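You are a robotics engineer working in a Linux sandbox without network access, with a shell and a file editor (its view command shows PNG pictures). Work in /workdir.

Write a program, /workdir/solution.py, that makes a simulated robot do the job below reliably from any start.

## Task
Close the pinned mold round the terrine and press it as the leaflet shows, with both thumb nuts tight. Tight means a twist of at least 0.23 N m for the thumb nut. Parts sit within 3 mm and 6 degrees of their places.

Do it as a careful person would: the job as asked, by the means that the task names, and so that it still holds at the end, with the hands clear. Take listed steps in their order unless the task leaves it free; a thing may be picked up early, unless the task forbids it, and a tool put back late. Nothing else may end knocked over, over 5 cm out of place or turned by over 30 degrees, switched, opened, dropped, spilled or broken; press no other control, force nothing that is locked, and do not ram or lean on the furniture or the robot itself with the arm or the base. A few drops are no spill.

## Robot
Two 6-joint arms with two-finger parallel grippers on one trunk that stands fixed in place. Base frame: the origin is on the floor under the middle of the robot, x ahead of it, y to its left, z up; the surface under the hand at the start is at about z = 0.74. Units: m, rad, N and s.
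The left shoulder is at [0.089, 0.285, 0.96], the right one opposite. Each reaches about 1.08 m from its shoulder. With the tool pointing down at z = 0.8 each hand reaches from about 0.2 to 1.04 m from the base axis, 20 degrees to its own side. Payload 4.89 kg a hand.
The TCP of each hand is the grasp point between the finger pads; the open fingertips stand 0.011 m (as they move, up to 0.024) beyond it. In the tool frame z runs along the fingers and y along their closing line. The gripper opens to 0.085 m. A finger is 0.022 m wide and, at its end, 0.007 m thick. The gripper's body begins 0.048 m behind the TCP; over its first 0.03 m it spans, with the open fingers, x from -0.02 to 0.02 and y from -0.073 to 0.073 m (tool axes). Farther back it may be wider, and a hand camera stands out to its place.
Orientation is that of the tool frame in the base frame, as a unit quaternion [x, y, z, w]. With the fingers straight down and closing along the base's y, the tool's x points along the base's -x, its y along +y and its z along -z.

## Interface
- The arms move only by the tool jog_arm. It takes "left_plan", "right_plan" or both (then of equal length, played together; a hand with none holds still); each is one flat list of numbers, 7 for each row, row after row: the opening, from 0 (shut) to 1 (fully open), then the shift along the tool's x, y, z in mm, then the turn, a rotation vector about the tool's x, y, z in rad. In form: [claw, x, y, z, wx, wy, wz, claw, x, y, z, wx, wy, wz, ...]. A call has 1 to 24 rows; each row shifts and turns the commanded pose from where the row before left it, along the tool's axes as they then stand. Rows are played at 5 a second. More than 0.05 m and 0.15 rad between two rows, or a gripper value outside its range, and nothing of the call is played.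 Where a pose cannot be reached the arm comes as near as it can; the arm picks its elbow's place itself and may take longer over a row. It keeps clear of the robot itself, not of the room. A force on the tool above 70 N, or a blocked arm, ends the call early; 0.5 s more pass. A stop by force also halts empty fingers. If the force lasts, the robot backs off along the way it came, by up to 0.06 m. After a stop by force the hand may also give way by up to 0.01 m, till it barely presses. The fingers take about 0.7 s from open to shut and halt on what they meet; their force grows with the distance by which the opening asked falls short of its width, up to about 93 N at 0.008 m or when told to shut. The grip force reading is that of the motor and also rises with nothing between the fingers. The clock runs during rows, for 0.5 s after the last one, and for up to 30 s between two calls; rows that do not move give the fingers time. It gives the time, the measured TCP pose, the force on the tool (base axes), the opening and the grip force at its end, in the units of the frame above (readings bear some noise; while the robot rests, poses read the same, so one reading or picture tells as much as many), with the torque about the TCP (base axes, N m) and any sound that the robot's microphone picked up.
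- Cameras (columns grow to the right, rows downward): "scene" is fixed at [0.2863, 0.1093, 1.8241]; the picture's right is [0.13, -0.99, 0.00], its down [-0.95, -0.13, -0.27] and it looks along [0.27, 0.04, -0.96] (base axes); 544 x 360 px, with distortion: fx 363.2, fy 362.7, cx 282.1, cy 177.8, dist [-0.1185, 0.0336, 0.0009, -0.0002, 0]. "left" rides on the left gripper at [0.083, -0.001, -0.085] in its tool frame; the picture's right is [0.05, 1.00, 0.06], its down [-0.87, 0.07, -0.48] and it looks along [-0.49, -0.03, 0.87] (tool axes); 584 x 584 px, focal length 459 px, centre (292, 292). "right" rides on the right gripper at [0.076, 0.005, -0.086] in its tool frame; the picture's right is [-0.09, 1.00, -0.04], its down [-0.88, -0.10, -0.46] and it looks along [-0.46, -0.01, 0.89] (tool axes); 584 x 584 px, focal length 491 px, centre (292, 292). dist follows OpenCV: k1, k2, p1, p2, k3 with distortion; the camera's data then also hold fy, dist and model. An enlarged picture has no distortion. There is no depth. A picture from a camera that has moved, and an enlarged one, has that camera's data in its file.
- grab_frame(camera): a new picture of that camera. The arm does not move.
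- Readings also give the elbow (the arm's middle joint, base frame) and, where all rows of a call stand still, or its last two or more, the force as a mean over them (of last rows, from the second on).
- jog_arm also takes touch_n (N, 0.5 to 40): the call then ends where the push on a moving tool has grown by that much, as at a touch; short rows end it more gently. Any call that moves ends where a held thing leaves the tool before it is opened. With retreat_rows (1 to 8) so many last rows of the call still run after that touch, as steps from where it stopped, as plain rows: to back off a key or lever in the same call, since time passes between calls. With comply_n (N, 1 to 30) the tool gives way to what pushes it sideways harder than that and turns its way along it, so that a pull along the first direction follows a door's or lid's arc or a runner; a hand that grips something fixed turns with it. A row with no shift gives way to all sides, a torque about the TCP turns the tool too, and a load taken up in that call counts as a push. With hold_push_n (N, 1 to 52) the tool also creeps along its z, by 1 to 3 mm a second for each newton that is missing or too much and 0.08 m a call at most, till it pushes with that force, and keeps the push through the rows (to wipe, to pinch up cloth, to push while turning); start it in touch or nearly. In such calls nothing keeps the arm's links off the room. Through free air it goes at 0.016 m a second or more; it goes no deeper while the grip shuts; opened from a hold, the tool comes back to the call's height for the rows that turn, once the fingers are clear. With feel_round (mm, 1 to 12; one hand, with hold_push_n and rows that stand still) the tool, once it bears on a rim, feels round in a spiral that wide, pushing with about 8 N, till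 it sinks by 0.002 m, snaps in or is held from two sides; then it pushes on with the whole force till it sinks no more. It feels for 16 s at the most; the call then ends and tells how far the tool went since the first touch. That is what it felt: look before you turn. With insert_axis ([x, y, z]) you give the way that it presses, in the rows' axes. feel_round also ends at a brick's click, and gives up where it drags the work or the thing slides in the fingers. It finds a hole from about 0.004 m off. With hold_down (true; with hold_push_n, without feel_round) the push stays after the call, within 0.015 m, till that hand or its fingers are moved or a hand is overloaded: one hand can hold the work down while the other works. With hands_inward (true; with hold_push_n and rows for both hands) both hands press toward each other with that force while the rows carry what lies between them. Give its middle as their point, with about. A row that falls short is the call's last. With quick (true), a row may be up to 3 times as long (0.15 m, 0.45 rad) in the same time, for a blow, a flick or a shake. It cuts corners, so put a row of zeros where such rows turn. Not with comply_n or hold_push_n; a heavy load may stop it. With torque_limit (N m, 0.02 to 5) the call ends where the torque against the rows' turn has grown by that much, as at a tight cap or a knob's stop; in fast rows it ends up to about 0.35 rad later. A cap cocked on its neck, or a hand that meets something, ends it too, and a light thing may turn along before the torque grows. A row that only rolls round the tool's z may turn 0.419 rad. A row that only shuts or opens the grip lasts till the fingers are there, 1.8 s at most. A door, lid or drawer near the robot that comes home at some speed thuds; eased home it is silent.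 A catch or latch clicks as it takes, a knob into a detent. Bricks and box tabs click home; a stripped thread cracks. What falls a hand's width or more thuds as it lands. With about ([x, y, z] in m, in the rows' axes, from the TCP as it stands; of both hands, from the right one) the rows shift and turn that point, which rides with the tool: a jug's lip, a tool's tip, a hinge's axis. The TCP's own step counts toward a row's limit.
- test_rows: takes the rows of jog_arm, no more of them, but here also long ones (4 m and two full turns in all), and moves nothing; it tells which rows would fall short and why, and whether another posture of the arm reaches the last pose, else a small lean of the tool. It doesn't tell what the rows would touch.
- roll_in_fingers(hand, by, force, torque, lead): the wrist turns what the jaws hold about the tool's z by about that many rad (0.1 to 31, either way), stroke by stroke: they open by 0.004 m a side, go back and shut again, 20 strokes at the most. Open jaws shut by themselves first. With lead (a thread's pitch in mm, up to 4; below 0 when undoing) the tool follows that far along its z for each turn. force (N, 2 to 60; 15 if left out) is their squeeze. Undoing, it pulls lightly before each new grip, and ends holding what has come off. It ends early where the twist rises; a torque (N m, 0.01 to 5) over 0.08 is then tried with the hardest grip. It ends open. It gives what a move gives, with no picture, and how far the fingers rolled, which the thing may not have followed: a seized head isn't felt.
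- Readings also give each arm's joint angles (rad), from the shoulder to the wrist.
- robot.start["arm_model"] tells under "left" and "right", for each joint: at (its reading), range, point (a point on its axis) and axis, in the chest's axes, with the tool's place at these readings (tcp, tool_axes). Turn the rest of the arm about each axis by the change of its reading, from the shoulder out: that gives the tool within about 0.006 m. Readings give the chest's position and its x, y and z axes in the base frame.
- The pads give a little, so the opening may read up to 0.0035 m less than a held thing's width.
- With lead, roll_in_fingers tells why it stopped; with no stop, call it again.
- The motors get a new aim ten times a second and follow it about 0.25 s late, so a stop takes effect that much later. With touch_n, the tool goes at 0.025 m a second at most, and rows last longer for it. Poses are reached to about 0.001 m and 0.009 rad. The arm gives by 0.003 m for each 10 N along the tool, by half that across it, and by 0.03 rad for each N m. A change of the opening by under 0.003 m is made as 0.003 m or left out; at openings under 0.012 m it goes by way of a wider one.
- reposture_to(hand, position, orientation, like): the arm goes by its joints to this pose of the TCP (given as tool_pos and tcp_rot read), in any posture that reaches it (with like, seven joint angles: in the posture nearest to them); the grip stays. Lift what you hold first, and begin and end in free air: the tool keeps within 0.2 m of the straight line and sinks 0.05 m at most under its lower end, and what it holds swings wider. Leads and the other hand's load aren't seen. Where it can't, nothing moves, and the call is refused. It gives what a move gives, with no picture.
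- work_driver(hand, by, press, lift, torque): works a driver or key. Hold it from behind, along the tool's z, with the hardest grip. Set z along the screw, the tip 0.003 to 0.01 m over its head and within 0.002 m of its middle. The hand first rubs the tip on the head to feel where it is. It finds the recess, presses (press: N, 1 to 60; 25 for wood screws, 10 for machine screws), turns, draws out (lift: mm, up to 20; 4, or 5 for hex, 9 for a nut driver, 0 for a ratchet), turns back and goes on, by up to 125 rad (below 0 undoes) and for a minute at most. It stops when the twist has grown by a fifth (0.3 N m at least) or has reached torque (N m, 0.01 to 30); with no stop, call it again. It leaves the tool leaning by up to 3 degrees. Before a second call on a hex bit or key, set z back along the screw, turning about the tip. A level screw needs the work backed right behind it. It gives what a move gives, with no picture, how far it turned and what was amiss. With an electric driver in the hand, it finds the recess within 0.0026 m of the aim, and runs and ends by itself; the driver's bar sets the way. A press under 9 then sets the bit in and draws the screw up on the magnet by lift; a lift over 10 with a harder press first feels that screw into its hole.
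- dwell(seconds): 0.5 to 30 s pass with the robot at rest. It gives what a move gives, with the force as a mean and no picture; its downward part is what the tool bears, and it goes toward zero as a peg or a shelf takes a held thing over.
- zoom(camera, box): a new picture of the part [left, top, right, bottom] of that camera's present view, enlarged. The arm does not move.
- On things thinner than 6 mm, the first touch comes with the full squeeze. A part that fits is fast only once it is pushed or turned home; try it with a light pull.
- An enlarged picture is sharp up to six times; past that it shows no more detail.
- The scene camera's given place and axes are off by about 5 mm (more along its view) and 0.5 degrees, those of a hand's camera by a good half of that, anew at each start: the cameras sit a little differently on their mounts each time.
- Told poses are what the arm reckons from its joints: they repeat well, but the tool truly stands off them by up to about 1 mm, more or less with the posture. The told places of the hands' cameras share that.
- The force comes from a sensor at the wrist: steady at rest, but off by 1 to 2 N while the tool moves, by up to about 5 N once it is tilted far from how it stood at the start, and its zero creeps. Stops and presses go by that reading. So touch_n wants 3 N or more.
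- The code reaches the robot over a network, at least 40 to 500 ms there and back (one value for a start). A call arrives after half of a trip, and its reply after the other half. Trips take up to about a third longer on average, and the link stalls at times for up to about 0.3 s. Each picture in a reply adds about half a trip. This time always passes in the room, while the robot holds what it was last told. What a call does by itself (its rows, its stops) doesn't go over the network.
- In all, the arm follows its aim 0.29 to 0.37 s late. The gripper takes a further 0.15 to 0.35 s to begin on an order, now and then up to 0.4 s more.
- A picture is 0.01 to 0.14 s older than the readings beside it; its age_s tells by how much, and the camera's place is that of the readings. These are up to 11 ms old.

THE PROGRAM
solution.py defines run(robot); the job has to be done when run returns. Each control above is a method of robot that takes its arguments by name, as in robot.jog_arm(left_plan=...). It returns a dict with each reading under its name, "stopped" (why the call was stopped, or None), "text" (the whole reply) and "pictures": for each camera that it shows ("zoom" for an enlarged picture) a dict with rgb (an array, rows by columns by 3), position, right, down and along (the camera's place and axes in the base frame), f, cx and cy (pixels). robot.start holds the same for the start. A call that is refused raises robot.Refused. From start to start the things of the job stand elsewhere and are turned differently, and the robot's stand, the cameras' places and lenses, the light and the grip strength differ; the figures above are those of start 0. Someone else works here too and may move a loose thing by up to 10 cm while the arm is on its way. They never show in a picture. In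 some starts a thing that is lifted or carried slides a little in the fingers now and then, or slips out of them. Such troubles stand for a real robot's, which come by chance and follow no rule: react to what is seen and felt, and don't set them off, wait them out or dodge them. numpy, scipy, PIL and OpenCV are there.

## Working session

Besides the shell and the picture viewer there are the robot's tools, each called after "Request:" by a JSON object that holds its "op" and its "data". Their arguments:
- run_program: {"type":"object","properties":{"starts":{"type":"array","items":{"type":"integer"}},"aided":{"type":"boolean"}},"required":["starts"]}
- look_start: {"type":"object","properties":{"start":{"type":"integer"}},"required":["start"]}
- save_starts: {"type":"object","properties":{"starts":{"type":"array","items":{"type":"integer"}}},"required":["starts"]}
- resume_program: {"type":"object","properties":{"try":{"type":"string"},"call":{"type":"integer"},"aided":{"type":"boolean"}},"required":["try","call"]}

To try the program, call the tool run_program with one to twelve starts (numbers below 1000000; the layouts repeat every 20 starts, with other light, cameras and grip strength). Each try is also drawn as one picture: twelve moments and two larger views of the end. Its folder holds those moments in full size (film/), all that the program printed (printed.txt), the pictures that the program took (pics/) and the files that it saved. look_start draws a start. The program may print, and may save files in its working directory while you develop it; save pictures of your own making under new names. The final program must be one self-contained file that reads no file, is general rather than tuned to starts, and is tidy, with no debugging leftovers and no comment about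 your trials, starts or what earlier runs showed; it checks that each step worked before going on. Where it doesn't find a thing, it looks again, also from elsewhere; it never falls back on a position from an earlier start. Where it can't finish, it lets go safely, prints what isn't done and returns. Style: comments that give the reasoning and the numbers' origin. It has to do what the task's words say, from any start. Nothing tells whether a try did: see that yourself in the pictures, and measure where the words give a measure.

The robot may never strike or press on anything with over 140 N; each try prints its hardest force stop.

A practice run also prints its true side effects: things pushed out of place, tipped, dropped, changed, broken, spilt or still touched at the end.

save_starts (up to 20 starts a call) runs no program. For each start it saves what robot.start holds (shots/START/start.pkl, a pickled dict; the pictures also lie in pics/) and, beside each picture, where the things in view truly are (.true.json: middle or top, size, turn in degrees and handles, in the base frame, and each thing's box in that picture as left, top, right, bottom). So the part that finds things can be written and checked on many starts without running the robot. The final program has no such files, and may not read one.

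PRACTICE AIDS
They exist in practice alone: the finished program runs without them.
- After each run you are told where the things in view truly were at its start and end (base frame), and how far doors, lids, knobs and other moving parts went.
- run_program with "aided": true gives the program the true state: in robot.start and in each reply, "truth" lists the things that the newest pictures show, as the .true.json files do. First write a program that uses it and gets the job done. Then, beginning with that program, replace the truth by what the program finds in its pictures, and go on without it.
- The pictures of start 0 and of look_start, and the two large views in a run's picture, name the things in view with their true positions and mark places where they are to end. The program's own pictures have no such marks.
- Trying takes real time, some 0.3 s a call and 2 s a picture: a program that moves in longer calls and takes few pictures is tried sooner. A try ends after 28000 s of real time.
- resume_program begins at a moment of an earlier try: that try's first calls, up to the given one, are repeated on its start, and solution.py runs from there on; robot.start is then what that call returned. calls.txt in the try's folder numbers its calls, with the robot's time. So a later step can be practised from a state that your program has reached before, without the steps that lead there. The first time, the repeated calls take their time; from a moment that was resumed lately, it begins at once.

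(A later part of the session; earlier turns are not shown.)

```bash
cd /workdir && cat src/d_vision.py src/e_chart.py
```

```text
# ---------------------------------------------------------------------------
# Seeing: the parts' edges are laid over the pictures and moved until they match
# ---------------------------------------------------------------------------

# A change of log colour per pixel that counts as half an edge; wood grain stays well below it.
EDGE = 0.045
# Red against green tells meat from wood, and from a yellow board too.
MEAT = np.array([[2.5, -2.0, -0.5]])
# Below the first match an outline has only found the chance edges of other things; the second leaves no doubt.
FOUND, SURE = 0.4, 0.55


def camera_pose(picture):
    pose = shift(*1000 * np.asarray(picture["position"]))
    axes = np.array([picture["right"], picture["down"], picture["along"]]).T
    pose[:3, :3] = Rotation.from_matrix(axes).as_matrix()
    return pose


def pick_pixels(image, pixels, way=cv2.INTER_LINEAR):
    return cv2.remap(image, pixels.astype(np.float32), None, way)


def slopes_of(tone):
    return [cv2.Sobel(tone, -1, *order, scale=1 / 8) for order in ((1, 0), (0, 1))]


def edges_of(slopes):
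    """Edges in two channels: their strength (0 to 1) times the cosine and the sine of twice their normal's angle."""
    sideways, downward = slopes
    cosine, sine = (cv2.transform(part, np.ones((1, 3))) for part in (sideways ** 2 - downward ** 2, 2 * sideways * downward))
    return cv2.merge([cosine, sine]) / (cv2.magnitude(cosine, sine) + EDGE ** 2)[..., None]


class View:
    """A hand camera's picture, with the pose and the opening that the hand had."""

    def __init__(self, picture, hand):
        self.hand, self.opening = hand, hand.opening
        self.tool = camera_pose(picture) @ inverse(hand.told_mount)
        self.rgb = np.ascontiguousarray(picture["rgb"], np.uint8)
        self.size = np.array(self.rgb.shape[1::-1])
        # The told centre counts from the picture's corner, OpenCV from the first pixel's middle.
        self.focal, self.centre = picture["f"], np.array([picture["cx"], picture["cy"]]) - 0.5
        # The logarithm makes edges independent of the exposure; the offset tames the grain in the dark.
        self.tones = np.float32(np.log(np.arange(256) + 0.2 * np.median(self.rgb) + 8))
        self.error = Unknown(np.eye(4), 0)

    def tone(self, blur=0):
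        return cv2.GaussianBlur(cv2.LUT(self.rgb, self.tones), (0, 0), np.hypot(0.8, blur))

    def slopes(self):
        return slopes_of(self.tone())

    def now(self):
        return self.tool @ self.hand.mount() @ self.error()

    def project(self, points):
        seen = apply(inverse(self.now()), points)
        return seen[..., :2] / np.maximum(seen[..., 2:], 1) * self.focal + self.centre

    def inside(self, pixels, border=3):
        return np.all((pixels > border) & (pixels < self.size - 1 - border), -1)

    def fingers(self):
        """What of its own hand can get in the camera's way."""
        return Body("hand", hand_shapes(self.opening, np.zeros(3))[:-3], self.tool)

    def pads(self):
        """Known things close to the lens, which fix the camera's place on the hand."""
        return Body("pads", [Pad(self.opening, side) for side in SIDES], lambda: self.now() @ inverse(self.hand.mount()))

    def meat_slopes(self, middle):
        """Slopes that show only where the colour of meat ends, going outward from a point. Streaks of fat are closed over."""
        streak = int(5 * self.focal / norm(middle - self.now()[:3, 3])) | 1
        redness = cv2.transform(self.tone(1), MEAT)
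        redness = cv2.morphologyEx(redness, cv2.MORPH_CLOSE, cv2.getStructuringElement(cv2.MORPH_ELLIPSE, (streak, streak)))
        sideways, downward = slopes_of(redness)
        column, row = self.project(middle)
        fades = sideways * (np.arange(self.size[0]) - column) + downward * (np.arange(self.size[1]) - row)[:, None] < 0
        return [cv2.merge([slope * fades] * 3) for slope in (sideways, downward)]

    def flattened(self, plane, cell, size):
        """The picture laid onto a plane's grid, and a mask of the cells that it truly shows."""
        corners = np.float32([[0, 0], [1, 0], [1, 1], [0, 1]]) * self.size
        eye = inverse(plane) @ self.now()
        rays = np.column_stack([(corners - self.centre) / self.focal, np.ones(4)]) @ eye[:3, :3].T
        cells = (eye[:2, 3] - rays[:, :2] / rays[:, 2:] * eye[2, 3]) / cell
        warp = cv2.getPerspectiveTransform(np.float32(corners), np.float32(cells))
        clear = np.ones(self.size[::-1], np.uint8)
        for shape in self.fingers().shapes:
            points = apply(self.tool, shape.corners())
            cv2.fillConvexPoly(clear, cv2.convexHull(np.int32(self.project(points))), 0)
        clear = cv2.erode(clear, np.ones((13, 13)), borderValue=0)
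        tone = self.tone(0.4 * cell * self.focal / abs(eye[2, 3]))
        return (cv2.warpPerspective(tone, warp, size, borderMode=cv2.BORDER_REPLICATE),
                cv2.warpPerspective(clear, warp, size, flags=cv2.INTER_NEAREST))


class Unknown:
    """A pose known to within a spread: three shifts, three turns and a growth, about a pivot frame."""

    def __init__(self, pose, spread, pivot=None):
        pivot = np.eye(4) if pivot is None else pivot
        self.before, self.after = pose @ pivot, inverse(pivot)
        self.spread, self.offset = np.zeros(7), np.zeros(7)
        self.spread[:np.size(spread)] = spread

    def __call__(self):
        change = shift(*self.offset[:3]) @ turn(*self.offset[3:6])
        change[:3, :3] *= 1 + self.offset[6]
        return self.before @ change @ self.after


class Outline:
    """The edge points of one body that one view should show."""

    def __init__(self, view, body, others):
        self.view, self.body = view, body
        eye, pose = view.now()[:3, 3], body.now()
        # A point about every sixth pixel: closer ones would share their noise.
        points, along = body.edges(eye, np.clip(6 * norm(eye - pose[:3, 3]) / view.focal, 1.5, 4))
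        world = apply(pose, points)
        keep = view.inside(view.project(world))
        others = [other for other in others if other is not body and other.pose is not view.tool]
        for other in others + ([] if body.kind == "pads" else [view.fingers()]):
            if keep.any():
                keep[keep] = ~other.hides(world[keep], eye, 1.5 if other.kind == "hand" else -0.2)
        self.points, self.along = points[keep], along[keep]
        self.slopes = view.slopes
        if body.kind == "terrine" and keep.any():
            self.slopes = view.meat_slopes(apply(pose, body.corners().mean(0)))

    def pixels(self):
        return self.view.project(apply(self.body.now(), self.points))

    def normals(self):
        along = unit(self.view.project(apply(self.body.now(), self.points + 0.1 * self.along)) - self.pixels())
        return along[:, ::-1] * [-1, 1]

    def motion(self, unknown, index):
        """How the points move in the picture with one of an unknown's seven numbers."""
        before = self.pixels()
        unknown.offset[index] += 1e-5
        after = self.pixels()
        unknown.offset[index] -= 1e-5
        return (after - before) / 1e-5

    def nearest_edges(self, reach):
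        """For each point, the way along its normal to the likeliest edge, and that edge's strength."""
        normals = self.normals()
        ways = np.linspace(-1, 1, 41) * (2 * reach + 1)
        line = self.pixels()[:, None] + normals[:, None] * ways[:, None]
        sideways, downward = (pick_pixels(slope, line, cv2.INTER_CUBIC) for slope in self.slopes)
        across = norm(sideways * normals[:, None, :1] + downward * normals[:, None, 1:]) ** 2
        along = norm(sideways * normals[:, None, 1:] - downward * normals[:, None, :1]) ** 2
        strength = np.zeros_like(across)
        peaks = (across[:, 1:-1] >= across[:, 2:]) & (across[:, 1:-1] > across[:, :-2])
        strength[:, 1:-1] = peaks * (across / (across + 2 * along + EDGE ** 2))[:, 1:-1]
        best = np.argmax(strength * np.exp(-0.5 * (ways / reach) ** 2), 1)
        return ways[best], strength[np.arange(len(best)), best]

    def features(self):
        """The pixels with their edges' directions, of which 10 degrees count as much as a pixel."""
        way = 3 * (self.normals() @ [1, 1j]) ** 2
        return np.column_stack([self.pixels(), way.real, way.imag])

    def leave_out(self, known):
        """Drops the points on edges that a tree of known features already accounts for."""
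        distances, nearest = known.query(self.features())
        aside = np.sum((known.data[nearest, :2] - self.pixels()) * self.normals(), 1)
        keep = (distances > 4) | (np.abs(aside) > 1.5)
        self.points, self.along = self.points[keep], self.along[keep]

    def support(self):
        ways, strength = self.nearest_edges(1.0)
        return strength * np.exp(-0.5 * (ways / 1.2) ** 2)


def outlines(views, bodies, others=()):
    found = [Outline(view, body, [*bodies, *others]) for view in views for body in bodies]
    return [line for line in found if len(line.points) >= 8]


def match(lines):
    """The share of the outlines that lies on edges of the pictures.

    A long part that is off along its length still lies on its long edges, so the others count as much as they do.
    """
    if not lines:
        return 0.0
    support = np.concatenate([line.support() for line in lines])
    lengthwise = np.concatenate([np.abs(line.along[:, 0]) > 0.999 for line in lines])
    shares = [(support[group].sum() + 5 * support.mean()) / (group.sum() + 5) for group in (lengthwise, ~lengthwise)]
    return float(np.sqrt(np.prod(shares)))


def scan(lines, unknown, ranges):
    """Tries a grid of offsets and keeps the best, so that a fit does not settle on a neighbouring edge."""
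    motions = [np.stack([line.motion(unknown, index) for index in ranges], -1) for line in lines]
    moved = [(line, motion) for line, motion in zip(lines, motions) if np.abs(motion).max() > 1e-3]
    if not moved:
        return
    speed = np.percentile(np.vstack([np.linalg.norm(motion, axis=1) for _, motion in moved]), 80, axis=0)
    most = {1: 60, 2: 40, 3: 11}[len(ranges)]
    axes = [np.linspace(-far, far, 2 * int(np.clip(far * fast / 1.5, 1, most)) + 1)
            for far, fast in zip(ranges.values(), speed)]
    grid = np.stack(np.meshgrid(*axes), -1).reshape(-1, len(ranges)).astype(np.float32)
    total = np.zeros(len(grid))
    thin = max(1, sum(len(line.points) for line, _ in moved) // 300)
    for line, motion in moved:
        pixels = line.pixels()[::thin].astype(np.float32) + np.tensordot(grid, motion[::thin].astype(np.float32), (1, 2))
        edges = pick_pixels(edges_of(line.slopes), pixels)
        wanted = (line.normals()[::thin] @ [1, 1j]) ** 2
        total += np.maximum(edges[..., 0] * wanted.real + edges[..., 1] * wanted.imag, 0).sum(1)
    # Of two equally good offsets the smaller one wins.
    total *= 1 - 0.03 * np.mean((grid / list(ranges.values())) ** 2, 1)
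    unknown.offset[list(ranges)] += grid[np.argmax(total)]


def fit(lines, unknowns, reaches=(3, 2, 1.5, 1, 1, 0.8)):
    """Robust least squares on the edges' distances, each unknown held to its spread."""
    free = [(unknown, index) for unknown in unknowns for index in np.flatnonzero(unknown.spread)]
    stiffness = np.array([unknown.spread[index] ** -2.0 for unknown, index in free])
    moves = [np.stack([np.sum(line.motion(*number) * line.normals(), 1) for number in free], 1) for line in lines]
    for reach in reaches:
        system = np.diag(stiffness)
        pull = -stiffness * [unknown.offset[index] for unknown, index in free]
        for line, move in zip(lines, moves):
            ways, strength = line.nearest_edges(reach)
            # Points of one edge share their errors, hence less than a full weight each.
            weights = 0.5 * strength / (1 + (ways / reach) ** 2) ** 2
            system += move.T @ (move * weights[:, None])
            pull += move.T @ (weights * ways)
        for (unknown, index), change in zip(free, np.linalg.solve(system, pull)):
            unknown.offset[index] += change


def search(views, bodies, others, unknowns, scans, jumps=()):
    """Fits the first body and its unknown after each of ever wider scans, keeps the best fit and gives its match.

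    While no fit is beyond doubt, it starts over after the next jump. Scans and jumps name the unknown's numbers by index.
    """
    starts, results = [unknown.offset for unknown in unknowns], []
    for jump in [{}, *jumps]:
        for rank, ranges in enumerate(scans):
            for unknown, start in zip(unknowns, starts):
                unknown.offset = start.copy()
            unknowns[0].offset[list(jump)] += list(jump.values())
            scan(outlines(views, bodies[:1], bodies[1:] + others), unknowns[0], ranges)
            lines = outlines(views, bodies, others)
            fit(lines, unknowns)
            # A wider scan has more chance edges to pick from, so it has to do clearly better.
            score = match([line for line in lines if line.body is bodies[0]]) - 0.025 * rank
            results.append((score, [unknown.offset for unknown in unknowns]))
        score, offsets = max(results, key=lambda result: result[0])
        if score > SURE:
            break
    for unknown, offset in zip(unknowns, offsets):
        unknown.offset = offset
    return score


# ---------------------------------------------------------------------------
# Searching the table
# ---------------------------------------------------------------------------

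class Chart:
    """Pictures laid onto level planes. The edges that lie in a plane fall together from all views."""

    WAYS = 12

    def __init__(self, views, middle, half, cell, known=()):
        self.views, self.low, self.cell = views, np.subtract(middle, half), cell
        self.size = tuple(int(2 * side / cell) for side in np.broadcast_to(half, 2))
        self.solids = [apply(body.now(), shape.corners()) for body in known for shape in body.shapes]
        self.layers = {}

    def layer(self, z):
        """For each direction, how strong an edge (in percent) lies within a cell of each place, at every second cell."""
        if z not in self.layers:
            # Half a blank view is counted in, so that an edge which only one view shows weighs less.
            total, count = np.zeros((*self.size[::-1], 2), np.float32), np.float32(0.5)
            for view in self.views:
                tone, seen = view.flattened(shift(*self.low, z), self.cell, self.size)
                cv2.accumulate(edges_of(slopes_of(tone)), total, seen)
                count = count + seen
            # Edges on, in or under a known body are left out.
            for corners in self.solids:
                if corners[:, 2].max() > z - 3:
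                    hull = cv2.convexHull(np.int32((corners[:, :2] - self.low) / self.cell + 0.5))
                    cv2.polylines(cv2.fillConvexPoly(total, hull, 0), [hull], True, 0, 3)
            angles = 2 * np.pi * np.arange(self.WAYS) / self.WAYS
            along = [-cv2.transform(total, np.array([[np.cos(angle), np.sin(angle)]])) / count for angle in angles]
            self.layers[z] = [np.uint8(100 * cv2.dilate(np.maximum(edges, 0), None)[::2, ::2]) for edges in along]
        return self.layers[z]

    def marks(self, z):
        """The places of the clear edges in a plane."""
        return self.low + 2 * self.cell * np.argwhere(np.max(self.layer(z), 0) > 58)[:, ::-1]

    def candidates(self, body, table, count, others=()):
        """The poses, best first, in which most of a resting body's rims lie on edges, away from the other bodies."""
        radius = norm(body.rims(10)[0][:, :2]).max()
        points, along = body.rims(max(radius / 12, 3))
        pad = int(radius / self.cell / 2) + 2
        heights = 4 * np.round((table + points[:, 2]) / 4)
        layers = {z: [np.pad(edges, pad) for edges in self.layer(z)] for z in set(heights)}
        rows, columns = self.layer(heights[0])[0].shape
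        best, yaws = np.zeros((rows, columns), np.uint16), np.zeros((rows, columns))
        symmetry = 1 if tilt_of(body.pose) else SYMMETRY[body.kind] or 100
        for yaw in np.arange(0, 2 * np.pi / symmetry, 2 * self.cell / radius):
            cells = pad + np.round(apply(turn(z=yaw), points)[:, :2] / self.cell / 2).astype(int)
            ways = np.round((np.arctan2(along[:, 1], along[:, 0]) + yaw) / np.pi * self.WAYS).astype(int)
            votes = np.zeros_like(best)
            for (column, row), z, way in zip(cells, heights, ways % self.WAYS):
                votes += layers[z][way][row:row + rows, column:column + columns]
            yaws[votes > best] = yaw
            best = np.maximum(best, votes)
        for other in others:
            cells = (apply(other.pose, other.corners())[:, :2] - self.low) / (2 * self.cell)
            cv2.fillConvexPoly(best, cv2.convexHull(np.int32(cells)), 0)
        found = []
        for _ in range(count):
            _, votes, _, cell = cv2.minMaxLoc(best)
            pose = shift(*(self.low + 2 * self.cell * np.array(cell)), table) @ turn(z=yaws[cell[::-1]]) @ body.pose
            found.append((votes / len(points) / 100, pose))
            cv2.circle(best, cell, int(6 / self.cell), 0, -1)
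        return found


def relief(first, second, table):
    """Points on whatever stands on the table, from two pictures taken side by side at one height."""
    eyes = first.now()[:3, 3], second.now()[:3, 3]
    between = eyes[1] - eyes[0]
    plane = shift(*eyes[0][:2], table) @ turn(z=np.arctan2(between[1], between[0])) @ shift(-500, -420)
    (left, seen), (right, also_seen) = (view.flattened(plane, 1.0, (940, 840)) for view in (first, second))
    # On the table's plane a point shifts by more the higher it is; the floor shifts the other way.
    matcher = cv2.StereoSGBM_create(-40, 144, 5, 200, 1600, 1, 0, 15, 150, 1)
    images = [np.uint8(np.clip(128 + 90 * (tone - tone[seen & also_seen > 0].mean(0)), 0, 255)) for tone in (left, right)]
    parallax = matcher.compute(*images) / 16
    rows, columns = np.nonzero((parallax > 2) & (seen > 0) & (norm(slopes_of(left)[0]) > EDGE / 2))
    keep = also_seen[rows, columns - np.int32(parallax[rows, columns])] > 0
    rows, columns = rows[keep], columns[keep]
    share = (parallax / (parallax + norm(between) + 1e-9))[rows, columns, None]
    return (1 - share) * apply(plane, np.stack([columns, rows, 0 * rows], 1)) + share * eyes[0]
```

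```bash
cd /workdir && cat src/f_hand.py
```

```text
# ---------------------------------------------------------------------------
# Moving
# ---------------------------------------------------------------------------

FULL_OPENING = 85.0
BLOCKED = 100.0
# By robot.start["arm_model"] the wrist lies 242 mm behind the TCP, 134 mm beside the arm's plane
# and 100 mm beyond the forearm's end.
WRIST = (0, 0, -242)


class Setback(Exception):
    """Something did not go as planned; the step may be tried again."""


class Hand:
    """One arm with its gripper and its camera."""

    def __init__(self, robot, name):
        self.robot, self.name, self.side = robot, name, 1 if name == "left" else -1
        start = robot.start
        self.shoulder = 1000 * (np.array(start["chest position"]) + start["arm_model"][name]["point"][0])
        # The load is what the fingers hold, with its pose in the tool frame.
        self.asked, self.load = FULL_OPENING, None
        self.read(start)
        self.told_mount = inverse(self.pose) @ camera_pose(start["pictures"][name])
        # The task gives a hand camera's error as about 3 mm, more along its view, and 0.3 degrees.
        self.mount = Unknown(self.told_mount, [3, 3, 7, 0.006, 0.006, 0.006])

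    def read(self, reply):
        self.pose = shift(*1000 * np.array(reply[f"{self.name}_tool_pos"]))
        self.pose[:3, :3] = Rotation.from_quat(reply[f"{self.name}_tcp_rot"]).as_matrix()
        self.opening = 1000 * reply[f"{self.name}_opening"]
        self.stopped = reply["stopped"] or ""
        # The thinnest part, a wall, keeps the fingers over 3 mm apart. On the terrine they are not told to shut,
        # and that light grip is at times reported as lost while it holds: there its weight of 4 to 7 N decides.
        unladen = "left the tool" in self.stopped and reply[f"{self.name}_wrist_force"][2] > -2.5
        if self.load and (unladen if self.load.kind == "terrine" else self.opening < 1.5):
            lost, self.load = self.load, None
            raise Setback(f"the {lost.kind} slipped out of the fingers")
        return reply

    def body(self, pose=None, opening=None):
        shapes = hand_shapes(self.opening if opening is None else opening, self.told_mount[:3, 3])
        return Body("hand", shapes, self.pose if pose is None else pose)

    def azimuth(self, pose):
        wrist = apply(pose, WRIST) - self.shoulder
        return np.arctan2(wrist[1], wrist[0]) + self.side * np.arcsin(min(134 / norm(wrist[:2]), 1))

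    def wrist_joints(self, pose):
        azimuth, last = self.azimuth(pose), apply(pose, WRIST)
        across = np.array([-np.sin(azimuth), np.cos(azimuth), 0])
        middle = last - 100 * unit(np.cross(pose[:3, 2], across))
        return np.array([middle + 134 * self.side * across, middle, last])

    def reaches(self, pose):
        """A quick check that keeps short of the stretched arm (817 mm), the wrist's stop (3.05 rad) and the straight wrist."""
        joints, arm = self.wrist_joints(pose), turn(z=-self.azimuth(pose))
        forearm_end, (outward, across, up) = apply(arm, joints[0] - self.shoulder), apply(arm, pose[:3, 2])
        roll = np.arccos(np.clip(unit(joints[1] - joints[2]) @ pose[:3, 0], -1, 1))
        return (forearm_end[0] > 150 and norm(forearm_end) < 803 and max(abs(self.winding(pose)), roll) < 2.9
                and abs(across) < 0.87 and outward > -0.6 and up < 0.1)

    def winding(self, pose):
        """The tool's turn about the vertical, counted from the arm's plane."""
        upright = pose @ DOWN
        return wrap(np.arctan2(upright[1, 0] - upright[0, 1], upright[0, 0] + upright[1, 1]) - self.azimuth(pose))

    def way(self, start, goal, step, swing):
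        """Poses on the straight line, at most step mm and swing rad apart, that never turn through the wrist's stop."""

        def numbers(pose):
            heading = self.azimuth(pose) + self.winding(pose)
            return np.array([*pose[:3, 3], *rotvec(pose @ DOWN @ turn(z=-heading))[:2], heading])

        first, last = numbers(start), numbers(goal)
        for count in itertools.count(int(max(norm(last[:3] - first[:3]) / step, norm(last[3:] - first[3:]) / swing)) + 2):
            poses = [shift(*at[:3]) @ turn(*at[3:5]) @ turn(z=at[5]) @ DOWN for at in np.linspace(first, last, count)]
            if all(norm(rotvec(inverse(before) @ after)) <= swing for before, after in zip(poses, poses[1:])):
                return poses[1:]

    def rows(self, goals, step, swing):
        rows, last = [], self.pose
        for goal in goals:
            for pose in self.way(last, goal, step, swing):
                move, last = inverse(last) @ pose, pose
                rows.append([self.asked / FULL_OPENING, *move[:3, 3], *rotvec(move)])
        return rows

    def plan(self, rows):
        return {f"{self.name}_plan": [float(number) for row in rows for number in row]}

    def play(self, rows, **options):
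        """Plays the rows, 24 to a call, and tells whether they all ran."""
        for first in range(0, len(rows), 24):
            if self.read(self.robot.jog_arm(**self.plan(rows[first:first + 24]), **options))["stopped"]:
                return False
        return True

    def move(self, goals, step, swing, **options):
        """Tells whether the whole way ran. It goes on after a false report that the load is lost."""
        for _ in range(8):
            if self.play(self.rows(goals, step, swing), **options) or "left the tool" not in self.stopped:
                break
            goals = goals[-1:]
        return not self.stopped

    def go(self, pose, step=48.0):
        """Moves through free air."""
        for _ in range(3):
            if not self.move([pose], step, 0.148):
                raise Setback(f"the {self.name} hand was stopped: {self.stopped}")
            if norm(self.pose[:3, 3] - pose[:3, 3]) < 5:
                return
        raise Setback(f"the {self.name} arm fell short")

    def feel(self, *poses, step, force):
        """Moves until the push has grown by a force, and tells whether it did."""
        return not self.move(poses, step, 0.04, touch_n=force)

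    def approach(self, *poses):
        """Moves near things, where nothing should be in the way but a touch must do no harm."""
        if self.feel(*poses, step=5, force=6):
            raise Setback(f"the {self.name} hand met something on its way")

    def open_to(self, opening):
        self.asked = float(np.clip(opening, 0, FULL_OPENING))
        for _ in range(4):
            if self.play([[self.asked / FULL_OPENING, 0, 0, 0, 0, 0, 0]] * 2):
                break

    def look(self, point=None, radius=None):
        """A picture without distortion: all that the camera sees, or what lies within a radius of a point."""
        picture = self.robot.start["pictures"][self.name]
        size = np.array(np.shape(picture["rgb"])[1::-1])
        box = [0, 0, *size]
        if point is not None:
            seen = apply(inverse(self.pose @ self.mount()), point)
            half = min(radius * picture["f"] / seen[2], size.min() / 2)
            middle = np.clip(seen[:2] / seen[2] * picture["f"] + size / 2, half, size - half)
            box = [*(middle - half), *(middle + half)]
        return View(self.robot.zoom(camera=self.name, box=[int(side) for side in box])["pictures"]["zoom"], self)

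    def aimed(self, point, heading, slant, distance):
        """The pose whose camera looks at a point from the side that heading names, slant rad off the vertical."""
        mount = self.mount()
        turned = turn(z=heading + np.pi) @ DOWN @ turn(y=-np.arcsin(mount[0, 2]) - slant)
        return shift(*(point - apply(turned @ mount, [0, 0, distance]))) @ turned

    def crowding(self, pose, opening, points):
        """A cost that grows as the hand, coming down, passes closer to any of the points."""
        # The wrist's joints are about 65 mm in radius; only a leaning hand brings them low.
        for joint in self.wrist_joints(pose):
            if np.any(norm(points[points[:, 2] > joint[2] - 75, :2] - joint[:2]) < 75):
                return BLOCKED
        body, cost = self.body(pose, opening), 0
        points = points[(norm(points[:, :2] - pose[:2, 3]) < 250) & (points[:, 2] > pose[2, 3] - 80)]
        for gap, price in ((10, 0.3), (5, 0.7), (2.5, 2), (1, 6), (0, BLOCKED)):
            points = points[body.lands_on(points, gap, way_out(pose, 150)[:3, 3])]
            if not len(points):
                break
            cost = price
        return cost
```

```bash
cd /workdir && cat src/g_bench.py
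```

```text
# ---------------------------------------------------------------------------
# What stands on the table, and how the hands get about over it
# ---------------------------------------------------------------------------

# Large parts come first: a small one is not looked for on them, where their holes would pass for it.
STOCK = {"bar": 1, "rack": 1, "plate": 1, "terrine": 1, "long wall": 2, "short wall": 2, "pin": 4, "nut": 2, "spacer": 2}
# The patch of the table that the arms reach, as its middle and half its sides.
PATCH = (650, 0), (450, 660)
DISCORD = np.array([1, 1, 1, 0.001, 0.001, 0.002])


class Bench:
    def __init__(self, robot):
        self.hands = [Hand(robot, "left"), Hand(robot, "right")]
        self.size, self.shapes, self.table = 1.0, make_shapes(1.0), 740.0
        self.base, self.loose, self.placed, self.tight_nuts = None, [], [], 0
        # Points on the things that are no parts of the press, on flat things' edges, and where parts have stood.
        self.clutter, self.marks, self.stands = np.zeros((0, 3)), None, []
        self.surveys, self.first_views, self.discord = 0, [], None
        # What has failed is not the first choice again: the tool's poses of all grips, and places that proved empty.
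        self.tried, self.empty = [], []
        # A part that has left a hand and is not known to be in its seat, as it was when last held.
        self.stray = None
        # The hand that is holding a part out to the other one, if any.
        self.giver = None

    def other(self, hand):
        return self.hands[hand is self.hands[0]]

    def bodies(self, but=None):
        return [body for body in [self.base, *self.loose, *self.placed] if body is not but]

    def parts(self, kind):
        return [part for part in self.loose if part.kind == kind]

    def sized(self, seat):
        return shift(*(self.size - 1) * seat[:3, 3]) @ seat

    def seated(self, kind, seat):
        """The part that has been put into a seat, if any."""
        return next((part for part in self.placed
                     if part.kind == kind and norm((part.now() - self.base.pose @ seat)[:2, 3]) < 10), None)

    def count_placed(self, part, seat):
        self.stray = None
        self.loose.remove(part)
        self.placed.append(part.at(lambda: self.base.pose @ seat))

    def obstacles(self, but=None):
        """Points on the upper edges of all that a hand must not touch."""
        return np.vstack([self.clutter, *(body.tops() for body in self.bodies(but))])

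    def buried(self, tool, tips):
        """Whether fingertips would come down through a part, or into the table by more than a survey errs."""
        low, high = apply(tool, tips), apply(way_out(tool, 150) @ tool, tips)
        return low[:, 2].min() < self.table - 2.5 or any(body.hides(low, high, 0).any() for body in self.bodies())

    def suits(self, hand, pose, rise):
        """Whether a hand gets to a pose and straight up from it, with its camera and wrist (65 mm in radius) off the table."""
        if not (hand.reaches(pose) and hand.reaches(shift(z=rise) @ pose)):
            return False
        bulk = np.vstack([shape.corners() for shape in hand.body().shapes[-5:]])
        return min(apply(pose, bulk)[:, 2].min(), hand.wrist_joints(pose)[:, 2].min() - 75) > self.table + 10

    def aloft(self, hand, pose, extra=0):
        """The pose above, where the hand and its load clear the studs by 20 mm, drawn in as far as the arm needs."""
        hanging = pose[2, 3] - apply(pose @ hand.load.pose, hand.load.corners())[:, 2].min() if hand.load else 0
        rise = max(self.table + STUD_TOP * self.size + 20 + max(hanging, 30) + extra - pose[2, 3], 0)
        inward = unit(hand.shoulder[:2] - pose[:2, 3])
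        return max((shift(*way * inward, rise) @ pose for way in range(0, 200, 5)), key=hand.reaches)

    def travel(self, hand, goal):
        """Up and across to above a goal, by a higher way if tall things stand near the low one."""

        def bumps(pose):
            return (hand.crowding(shift(z=-15) @ pose, hand.asked, self.clutter) > 0
                    or hand.load and hand.load.at(shift(z=-15) @ pose @ hand.load.pose).lands_on(self.clutter, 15).any())

        start = shift(z=max(goal[2, 3] - hand.pose[2, 3], 0) if self.giver else 0) @ hand.pose
        for extra in (0, 50, 100, 150):
            route = [self.aloft(hand, pose, extra) for pose in (start, goal)]
            if not any(bumps(pose) for pose in hand.way(*route, 30, 0.3)):
                break
        for pose in [*route, self.aloft(hand, goal)]:
            if apart(pose, hand.pose) > 3.5:
                hand.go(pose)

    def lookout(self, hand):
        """Where a free hand watches from: on its own side, square to the mold, aimed so high that it sees over its fingers."""
        middle, square = apply(self.base.pose, [0, 0, 150]), yaw_of(self.base.pose) + np.pi / 2
        headings = sorted(hand.side * np.radians(np.arange(55, 130, 10)), key=lambda way: abs(wrap(way - square, np.pi)))
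        return max((hand.aimed(middle, heading, 1.1, 470) for heading in headings), key=hand.reaches)

    def watch(self, hand):
        # The watching arm's readings are off by up to 1 mm against those of the working one.
        pose, self.discord = self.lookout(hand), Unknown(np.eye(4), DISCORD)
        if apart(pose, hand.pose) > 30:
            hand.asked = FULL_OPENING
            self.travel(hand, pose)

    def stand_by(self, hand):
        self.travel(hand, shift(420, 400 * hand.side, self.table + 340) @ DOWN)

    def overhead(self, hand, x, y, height=470):
        """The pose whose camera looks down from over a place. Far out it leans, to take in tall things."""
        camera = shift(x, y, self.table + height) @ turn(y=-0.25 * (x > 700))
        return camera @ hand.aimed(np.zeros(3), -hand.side * np.pi / 2, 0, 0)

    def sweep(self):
        """Pairs of pictures of the whole table, which overlap by half."""
        # Each new survey looks from a little elsewhere.
        aside = (0, -40, 40)[self.surveys % 3]
        stations = np.add([(600, 420), (790, 420), (790, 140), (600, 140), (400, 140), (400, 420)], aside)
        self.surveys += 1
        for hand in sorted(self.hands, key=lambda hand: -hand.side * hand.pose[1, 3]):
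            hand.asked = FULL_OPENING
            self.travel(hand, self.overhead(hand, *stations[-1] * (1, hand.side)))
        views = []
        for hand, (x, y), half in itertools.product(self.hands, stations, (17, -17)):
            hand.go(self.overhead(hand, x + half, hand.side * (y - half)))
            views.append(hand.look())
        return views

    def circle_stray(self):
        """Closer pictures from four sides of the place where a part was lost."""
        x, y, _ = self.stray.middle()
        hand, views = self.hands[int(y < 0)], []
        for ahead, aside in ((90, 90), (90, -90), (-90, -90), (-90, 90)):
            self.travel(hand, self.overhead(hand, np.clip(x, 400, 740) + ahead, np.clip(y, -400, 400) + hand.side * aside, 400))
            views.append(hand.look())
        self.stand_by(hand)
        return views

    def find_base(self, views):
        """On a coarse chart, since at first neither its size, the table's height nor the cameras' errors are known."""
        chart, options = Chart(views, *PATCH, 4), []
        for size in (self.size,) if self.base else (0.94, 1.0, 1.06):
            base = Body("base", make_shapes(size)["base"], None)
            for votes, pose in chart.candidates(Body("base", base.shapes[:2], UPRIGHT), self.table, 3):
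                place = Unknown(pose, [10, 10, 0, 0, 0, 0.1] if self.base else [10, 10, 10, 0, 0, 0.1, 0.03])
                lines = outlines(views, [base.at(place)])
                if lines:
                    fit(lines, [place], (8, 8, 6, 6, 4, 4, 3, 2))
                    score, grown = votes + match(lines), size * (1 + place.offset[6])
                    place.offset[6] = 0
                    options.append((score, grown, place()))
        return max(options, key=lambda option: option[0])[1:]

    def circle_base(self):
        """Views of the base from all round: steep ones that also show the finger pads, and flat ones."""
        middle, steep, flat = apply(self.base.pose, [0, 0, 50]), [], []
        for hand in self.hands:
            self.watch(self.other(hand))
            for heading in (3.6, 0.5):
                poses = [hand.aimed(middle, hand.side * heading, slant, 430) for slant in (0.4, 0.2, 0, -0.2)]
                self.travel(hand, max(poses, key=hand.reaches))
                steep.append(hand.look())
            flat.append(self.other(hand).look(middle, 190))
            self.watch(hand)
        return steep, flat

    def calibrate(self, steep, flat):
        """Fits the base, its size and both cameras' mounts."""
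        views, mounts = steep + flat, [hand.mount for hand in self.hands]
        for mount in mounts:
            pads = [Outline(view, view.pads(), []) for view in steep]
            scan(pads, mount, {0: 6, 1: 6, 2: 12})
            fit(pads, [mount])
        # Each view first finds the base by itself; tied to the others too early, it could settle one edge off.
        for view in views:
            view.error = Unknown(np.eye(4), [10, 10, 10, 0.02, 0.02, 0.02], shift(z=450))
            search([view], [self.base], [], [view.error], [{0: play, 1: play, 2: 2 * play} for play in (6, 15)])
        base = Unknown(self.base.pose, [10, 10, 10, 0.001, 0.001, 0.1, 0.03])
        for play in (3, 1, 0.4):
            for view in views:
                view.error.spread[:6] = [play] * 3 + [play / 600] * 3
            lines = outlines(views, [self.base.at(base)]) + [Outline(view, view.pads(), []) for view in steep]
            fit(lines, [base, *mounts, *(view.error for view in views)], (2, 1.5, 1, 0.8))
        if min(match([line]) for line in lines) < FOUND:
            self.base = None
            for mount in mounts:
                mount.offset[:] = 0
            raise Setback("the base of the press was not found")
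        size, base.offset[6] = self.size * (1 + base.offset[6]), 0
        self.set_base(size, base())

    def set_base(self, size, pose):
        self.size, self.shapes, self.table = size, make_shapes(size), pose[2, 3]
        self.base = Body("base", self.shapes["base"], pose)

    def refine(self, part, views, play):
        """Moves a loose part's pose onto its pictures, by up to play mm, and gives its outlines."""
        # The terrine and the plate may rest on the edge of a board, pins lean in their rack, and what fell may lie on anything.
        rise, tilt = {"terrine": (2.5, 0.05), "plate": (2.5, 0.05), "pin": (1.5, 0.02)}.get(part.kind, (1.5, 0.003))
        spin, scans = 0.1 if SYMMETRY[part.kind] else 0, []
        if tilt_of(part.pose) > 0.09 or self.giver:
            rise, tilt, spin, scans = 4, 0.1, 0.1, [{2: 5, 3: 0.13, 4: 0.13}]
        pose = Unknown(part.pose, [play, play, rise, tilt, tilt, spin], inverse(part.pose) @ shift(*part.middle()))
        others = self.bodies(part) + ([self.giver.body()] if self.giver else [])
        search(views, [part.at(pose)], others, [pose], [{0: play, 1: play} | ({5: play / 100} if spin else {}), *scans])
        part.pose = pose()
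        return outlines(views, [part], others)

    def on_table(self, chart, model):
        """Likely poses for a part that rests on the table, on a board or in the rack."""
        rests, poses = FALLEN.get(model.kind, []), []
        if model.kind == "pin":
            poses += [rack.pose @ shift(self.size * x, 0, self.size * RACK_FLOOR)
                      for rack in self.parts("rack") for x in RACK_HOLES]
        else:
            rests = [UPRIGHT, *rests]
        for rest, board in itertools.product(rests, (0, 8)):
            found = chart.candidates(model.resting(rest), self.table + board, STOCK[model.kind] + 3, self.loose)
            poses += [pose for _, pose in found]
        return poses

    def on_others(self, views, part):
        """Likely poses for a stray part that has come to rest in a seat, or on or against other parts."""
        # Parts bounce and roll by up to about 150 mm.
        chart = Chart(views, part.middle()[:2], 150 + norm(part.corners()).max(), 1.4, self.bodies())
        heights = np.arange(self.table, max([self.table + 40, *(body.tops()[:, 2].max() + 8 for body in self.placed)]), 8)
        found = [option for slant in slants(part.kind) for z in heights for option in chart.candidates(part.resting(slant), z, 4)]
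        skeleton = np.vstack([part.at(UPRIGHT).edges(np.full(3, 1000 * side), 8)[0] for side in SIDES])

        def rests_there(pose):
            points = apply(pose, skeleton)
            return (any(body.covers(points, 5).any() for body in self.bodies())
                    and np.any([body.covers(points, -1) for body in self.bodies()], 0).mean() < 0.1)

        poses, middles = [self.base.pose @ self.sized(seat) for seat in SEATS[part.kind]], []
        for _, pose in sorted(found, key=lambda option: -option[0]):
            # A few guesses at each place do, so that other places get their turn.
            middle = part.at(pose).middle()
            if len(middles) < 50 and sum(norm((middle - other)[:2]) < 15 for other in middles) < 5 and rests_there(pose):
                poses.append(pose)
                middles.append(middle)
        return poses

    def adopt(self, views, parts, count, known):
        """Adds the likeliest of some parts of one kind to the loose ones; known are the places of that kind so far."""
        explained, options = outlines(views, self.bodies()), []
        features = {view: [line.features() for line in explained if line.view is view] for view in views}
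        trees = {view: KDTree(np.vstack([np.zeros(4), *features[view]])) for view in views}
        for part in parts:
            lines = self.refine(part, views, 2.5)
            for line in lines:
                line.leave_out(trees[line.view])
            lines = [line for line in lines if len(line.points) >= 4]
            # Chance edges seldom agree in many views, and a part most likely stands upright, or near where it was.
            score = match(lines) - 0.3 / max(len(lines), 1)
            way = min((norm((part.middle() - body.middle())[:2]) for body in known), default=150 * tilt_of(part.pose))
            doubt = min(way, 450) / 1500 + 0.15 * sum(norm(part.middle() - place) < 15 for place in self.empty)
            # Where no part stood at first, edges that were there from the start belong to something else.
            if all(norm(part.pose[:2, 3] - stand) > 15 for stand in self.stands):
                doubt += max(match(outlines(self.first_views, [part], self.placed)) - 0.2, 0)
            if score > 0.75 * FOUND:
                options.append((score - doubt, part))
        for _, part in sorted(options, key=lambda option: -option[0]):
            if count and self.has_room(part):
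                self.loose.append(part)
                count -= 1

    def knocked(self, views):
        """Until a short wall holds them, a falling part can push the terrine aside and throw the long walls over."""
        if any(part.kind == "short wall" for part in self.placed):
            return []
        return [part for part in self.placed
                if match(outlines(views, [part], self.bodies())) < FOUND / (2 if part.kind == "terrine" else 1)]

    def find_parts(self, views):
        """Stray parts come last, when all that they might lie on is known."""
        chart, before, self.loose = Chart(views, *PATCH, 1.4), self.loose, []
        strays = self.knocked(views) + ([self.stray] if self.stray else [])
        self.placed = [part for part in self.placed if part not in strays]
        for kind, count in STOCK.items():
            model, known = Body(kind, self.shapes[kind], None), [body for body in before if body.kind == kind]
            count -= sum(body.kind == kind for body in self.placed + strays)
            if count:
                self.adopt(views, map(model.at, [body.pose for body in known] + self.on_table(chart, model)), count, known)
        for part in strays:
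            self.adopt(views, map(part.at, self.on_table(chart, part) + self.on_others(views, part)), 1, [part])
        self.marks = np.vstack([chart.marks(4 * np.round(self.table / 4) + board) for board in (0, 8)])
        if not self.first_views:
            self.first_views, self.stands = views, [body.now()[:2, 3] for body in self.bodies()]

    def has_room(self, part):
        """Whether most of a part lies clear of the bodies found before it. One that lies over its like is an echo of it."""
        points = part.rims(4)[0]
        covered = [body.covers(points - [0, 0, 50], 2) if body.kind == part.kind else body.covers(points, 0)
                   for body in self.bodies()]
        return np.any(covered, 0).mean() < 0.3

    def find_clutter(self, views):
        points = np.vstack([relief(first, second, self.table) for first, second in zip(views[::2], views[1::2])])
        # A true edge fills a 6 mm cell with points and goes on in the cells beside it; a false match stands alone.
        cells, counts = np.unique(np.round(points / 6), axis=0, return_counts=True)
        points = 6 * cells[counts >= 8]
        # Gleams on bare metal seem to float above it.
        for body, (above, around) in itertools.product(self.bodies(), ((0, 18), (100, 5))):
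            points = points[~body.covers(points - [0, 0, above], around)]
        self.clutter = points[KDTree(points).query_ball_point(points, 20, return_length=True) >= 6]

    def survey(self):
        views, first = self.sweep(), self.base is None
        self.set_base(*self.find_base(views[::2]))
        if first:
            self.find_clutter(views)
            self.calibrate(*self.circle_base())
        self.find_parts(views[::2] + (self.circle_stray() if self.stray else []))
        self.find_clutter(views)

    def bare_places(self, kind):
        """Upright poses at the roomiest places in easy reach. Between two things there is surely table."""
        places = [shift(*(first + share * (second - first)), self.table)
                  for first, second in itertools.combinations(self.stands, 2) for share in (0.1, 0.3, 0.5, 0.7, 0.9)]
        places = [place for place in places if any(hand.reaches(place @ shift(80) @ DOWN) for hand in self.hands)]
        yaws = np.arange(0, 2 * np.pi / (SYMMETRY[kind] or 12) - 0.01, np.pi / 6)
        poses = np.array([[place @ turn(z=yaw) for yaw in yaws] for place in places])
        rims = Body(kind, self.shapes[kind], UPRIGHT).rims(15)[0]
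        feet = np.array([[apply(pose, rims)[:, :2] for pose in row] for row in poses])
        # The fingers want 30 mm more room from what stands up; a handful of marks is only grain.
        room = np.minimum(KDTree(self.obstacles()[:, :2]).query(feet)[0] - 30, KDTree(self.marks).query(feet, [15])[0][..., 0] - 15)
        room = room.min(-1)
        return [pose for index in np.argsort(-room.max(1))[:6] for pose in poses[index][room[index] > 0]]

    def locate_base(self, views, others):
        """Fits the base and the arms' discord to the working and the watching hand's views, and gives the base's unknown."""
        level, options = shift(*self.base.pose[:2, 3], self.table) @ turn(z=yaw_of(self.base.pose)), []
        # The watcher sees far more of the base and may outvote the working hand, which then gets to lead.
        for leading, discord, plays in ((views, self.discord, (2, 12)), (views[:1], Unknown(np.eye(4), DISCORD), (2, 5))):
            base, views[1].error = Unknown(level, [2, 2, 0.7, 0.0007, 0.0007, 0.02]), discord
            bodies = [self.base.at(base)]
            search(leading, bodies, others, [base, discord], [{0: play, 1: play, 5: play / 150} for play in plays])
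            search(views, bodies, others, [discord, base], [{0: play, 1: play} for play in (0.1, 3)])
            options.append(([match(outlines([view], bodies, others)) for view in views], base, discord))
            if min(options[-1][0]) > SURE:
                break
        matches, base, views[1].error = max(options, key=lambda option: sum(option[0]))
        if max(matches) < FOUND:
            raise Setback("the base is not where it was")
        return base

    def examine(self, hand, part, pose, scans, jumps=()):
        """Finds the base, and a part in the hand or on the base, in the same two pictures, so that errors cancel."""
        views = [hand.look(), self.other(hand).look(apply(self.base.pose, [0, 0, 85]), 180 * self.size)]
        hand.pose, others = views[0].tool, [body for body in self.placed if body is not part] + [hand.body(views[0].tool)]
        base = self.locate_base(views, others + [part.at((hand.pose if hand.load else self.base.pose) @ pose())])
        bodies = [part.at(lambda: (hand.pose if hand.load else base()) @ pose()), self.base.at(base)]
        if search(views, bodies, others, [pose, base, views[1].error], scans, jumps) < 0.75 * FOUND:
            raise Setback(f"the {part.kind} is not where it should be")
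        # While the watching arm rests, its error changes little.
        self.base.pose, self.discord = base(), Unknown(views[1].error(), 0.3 * DISCORD)
        return pose()
```

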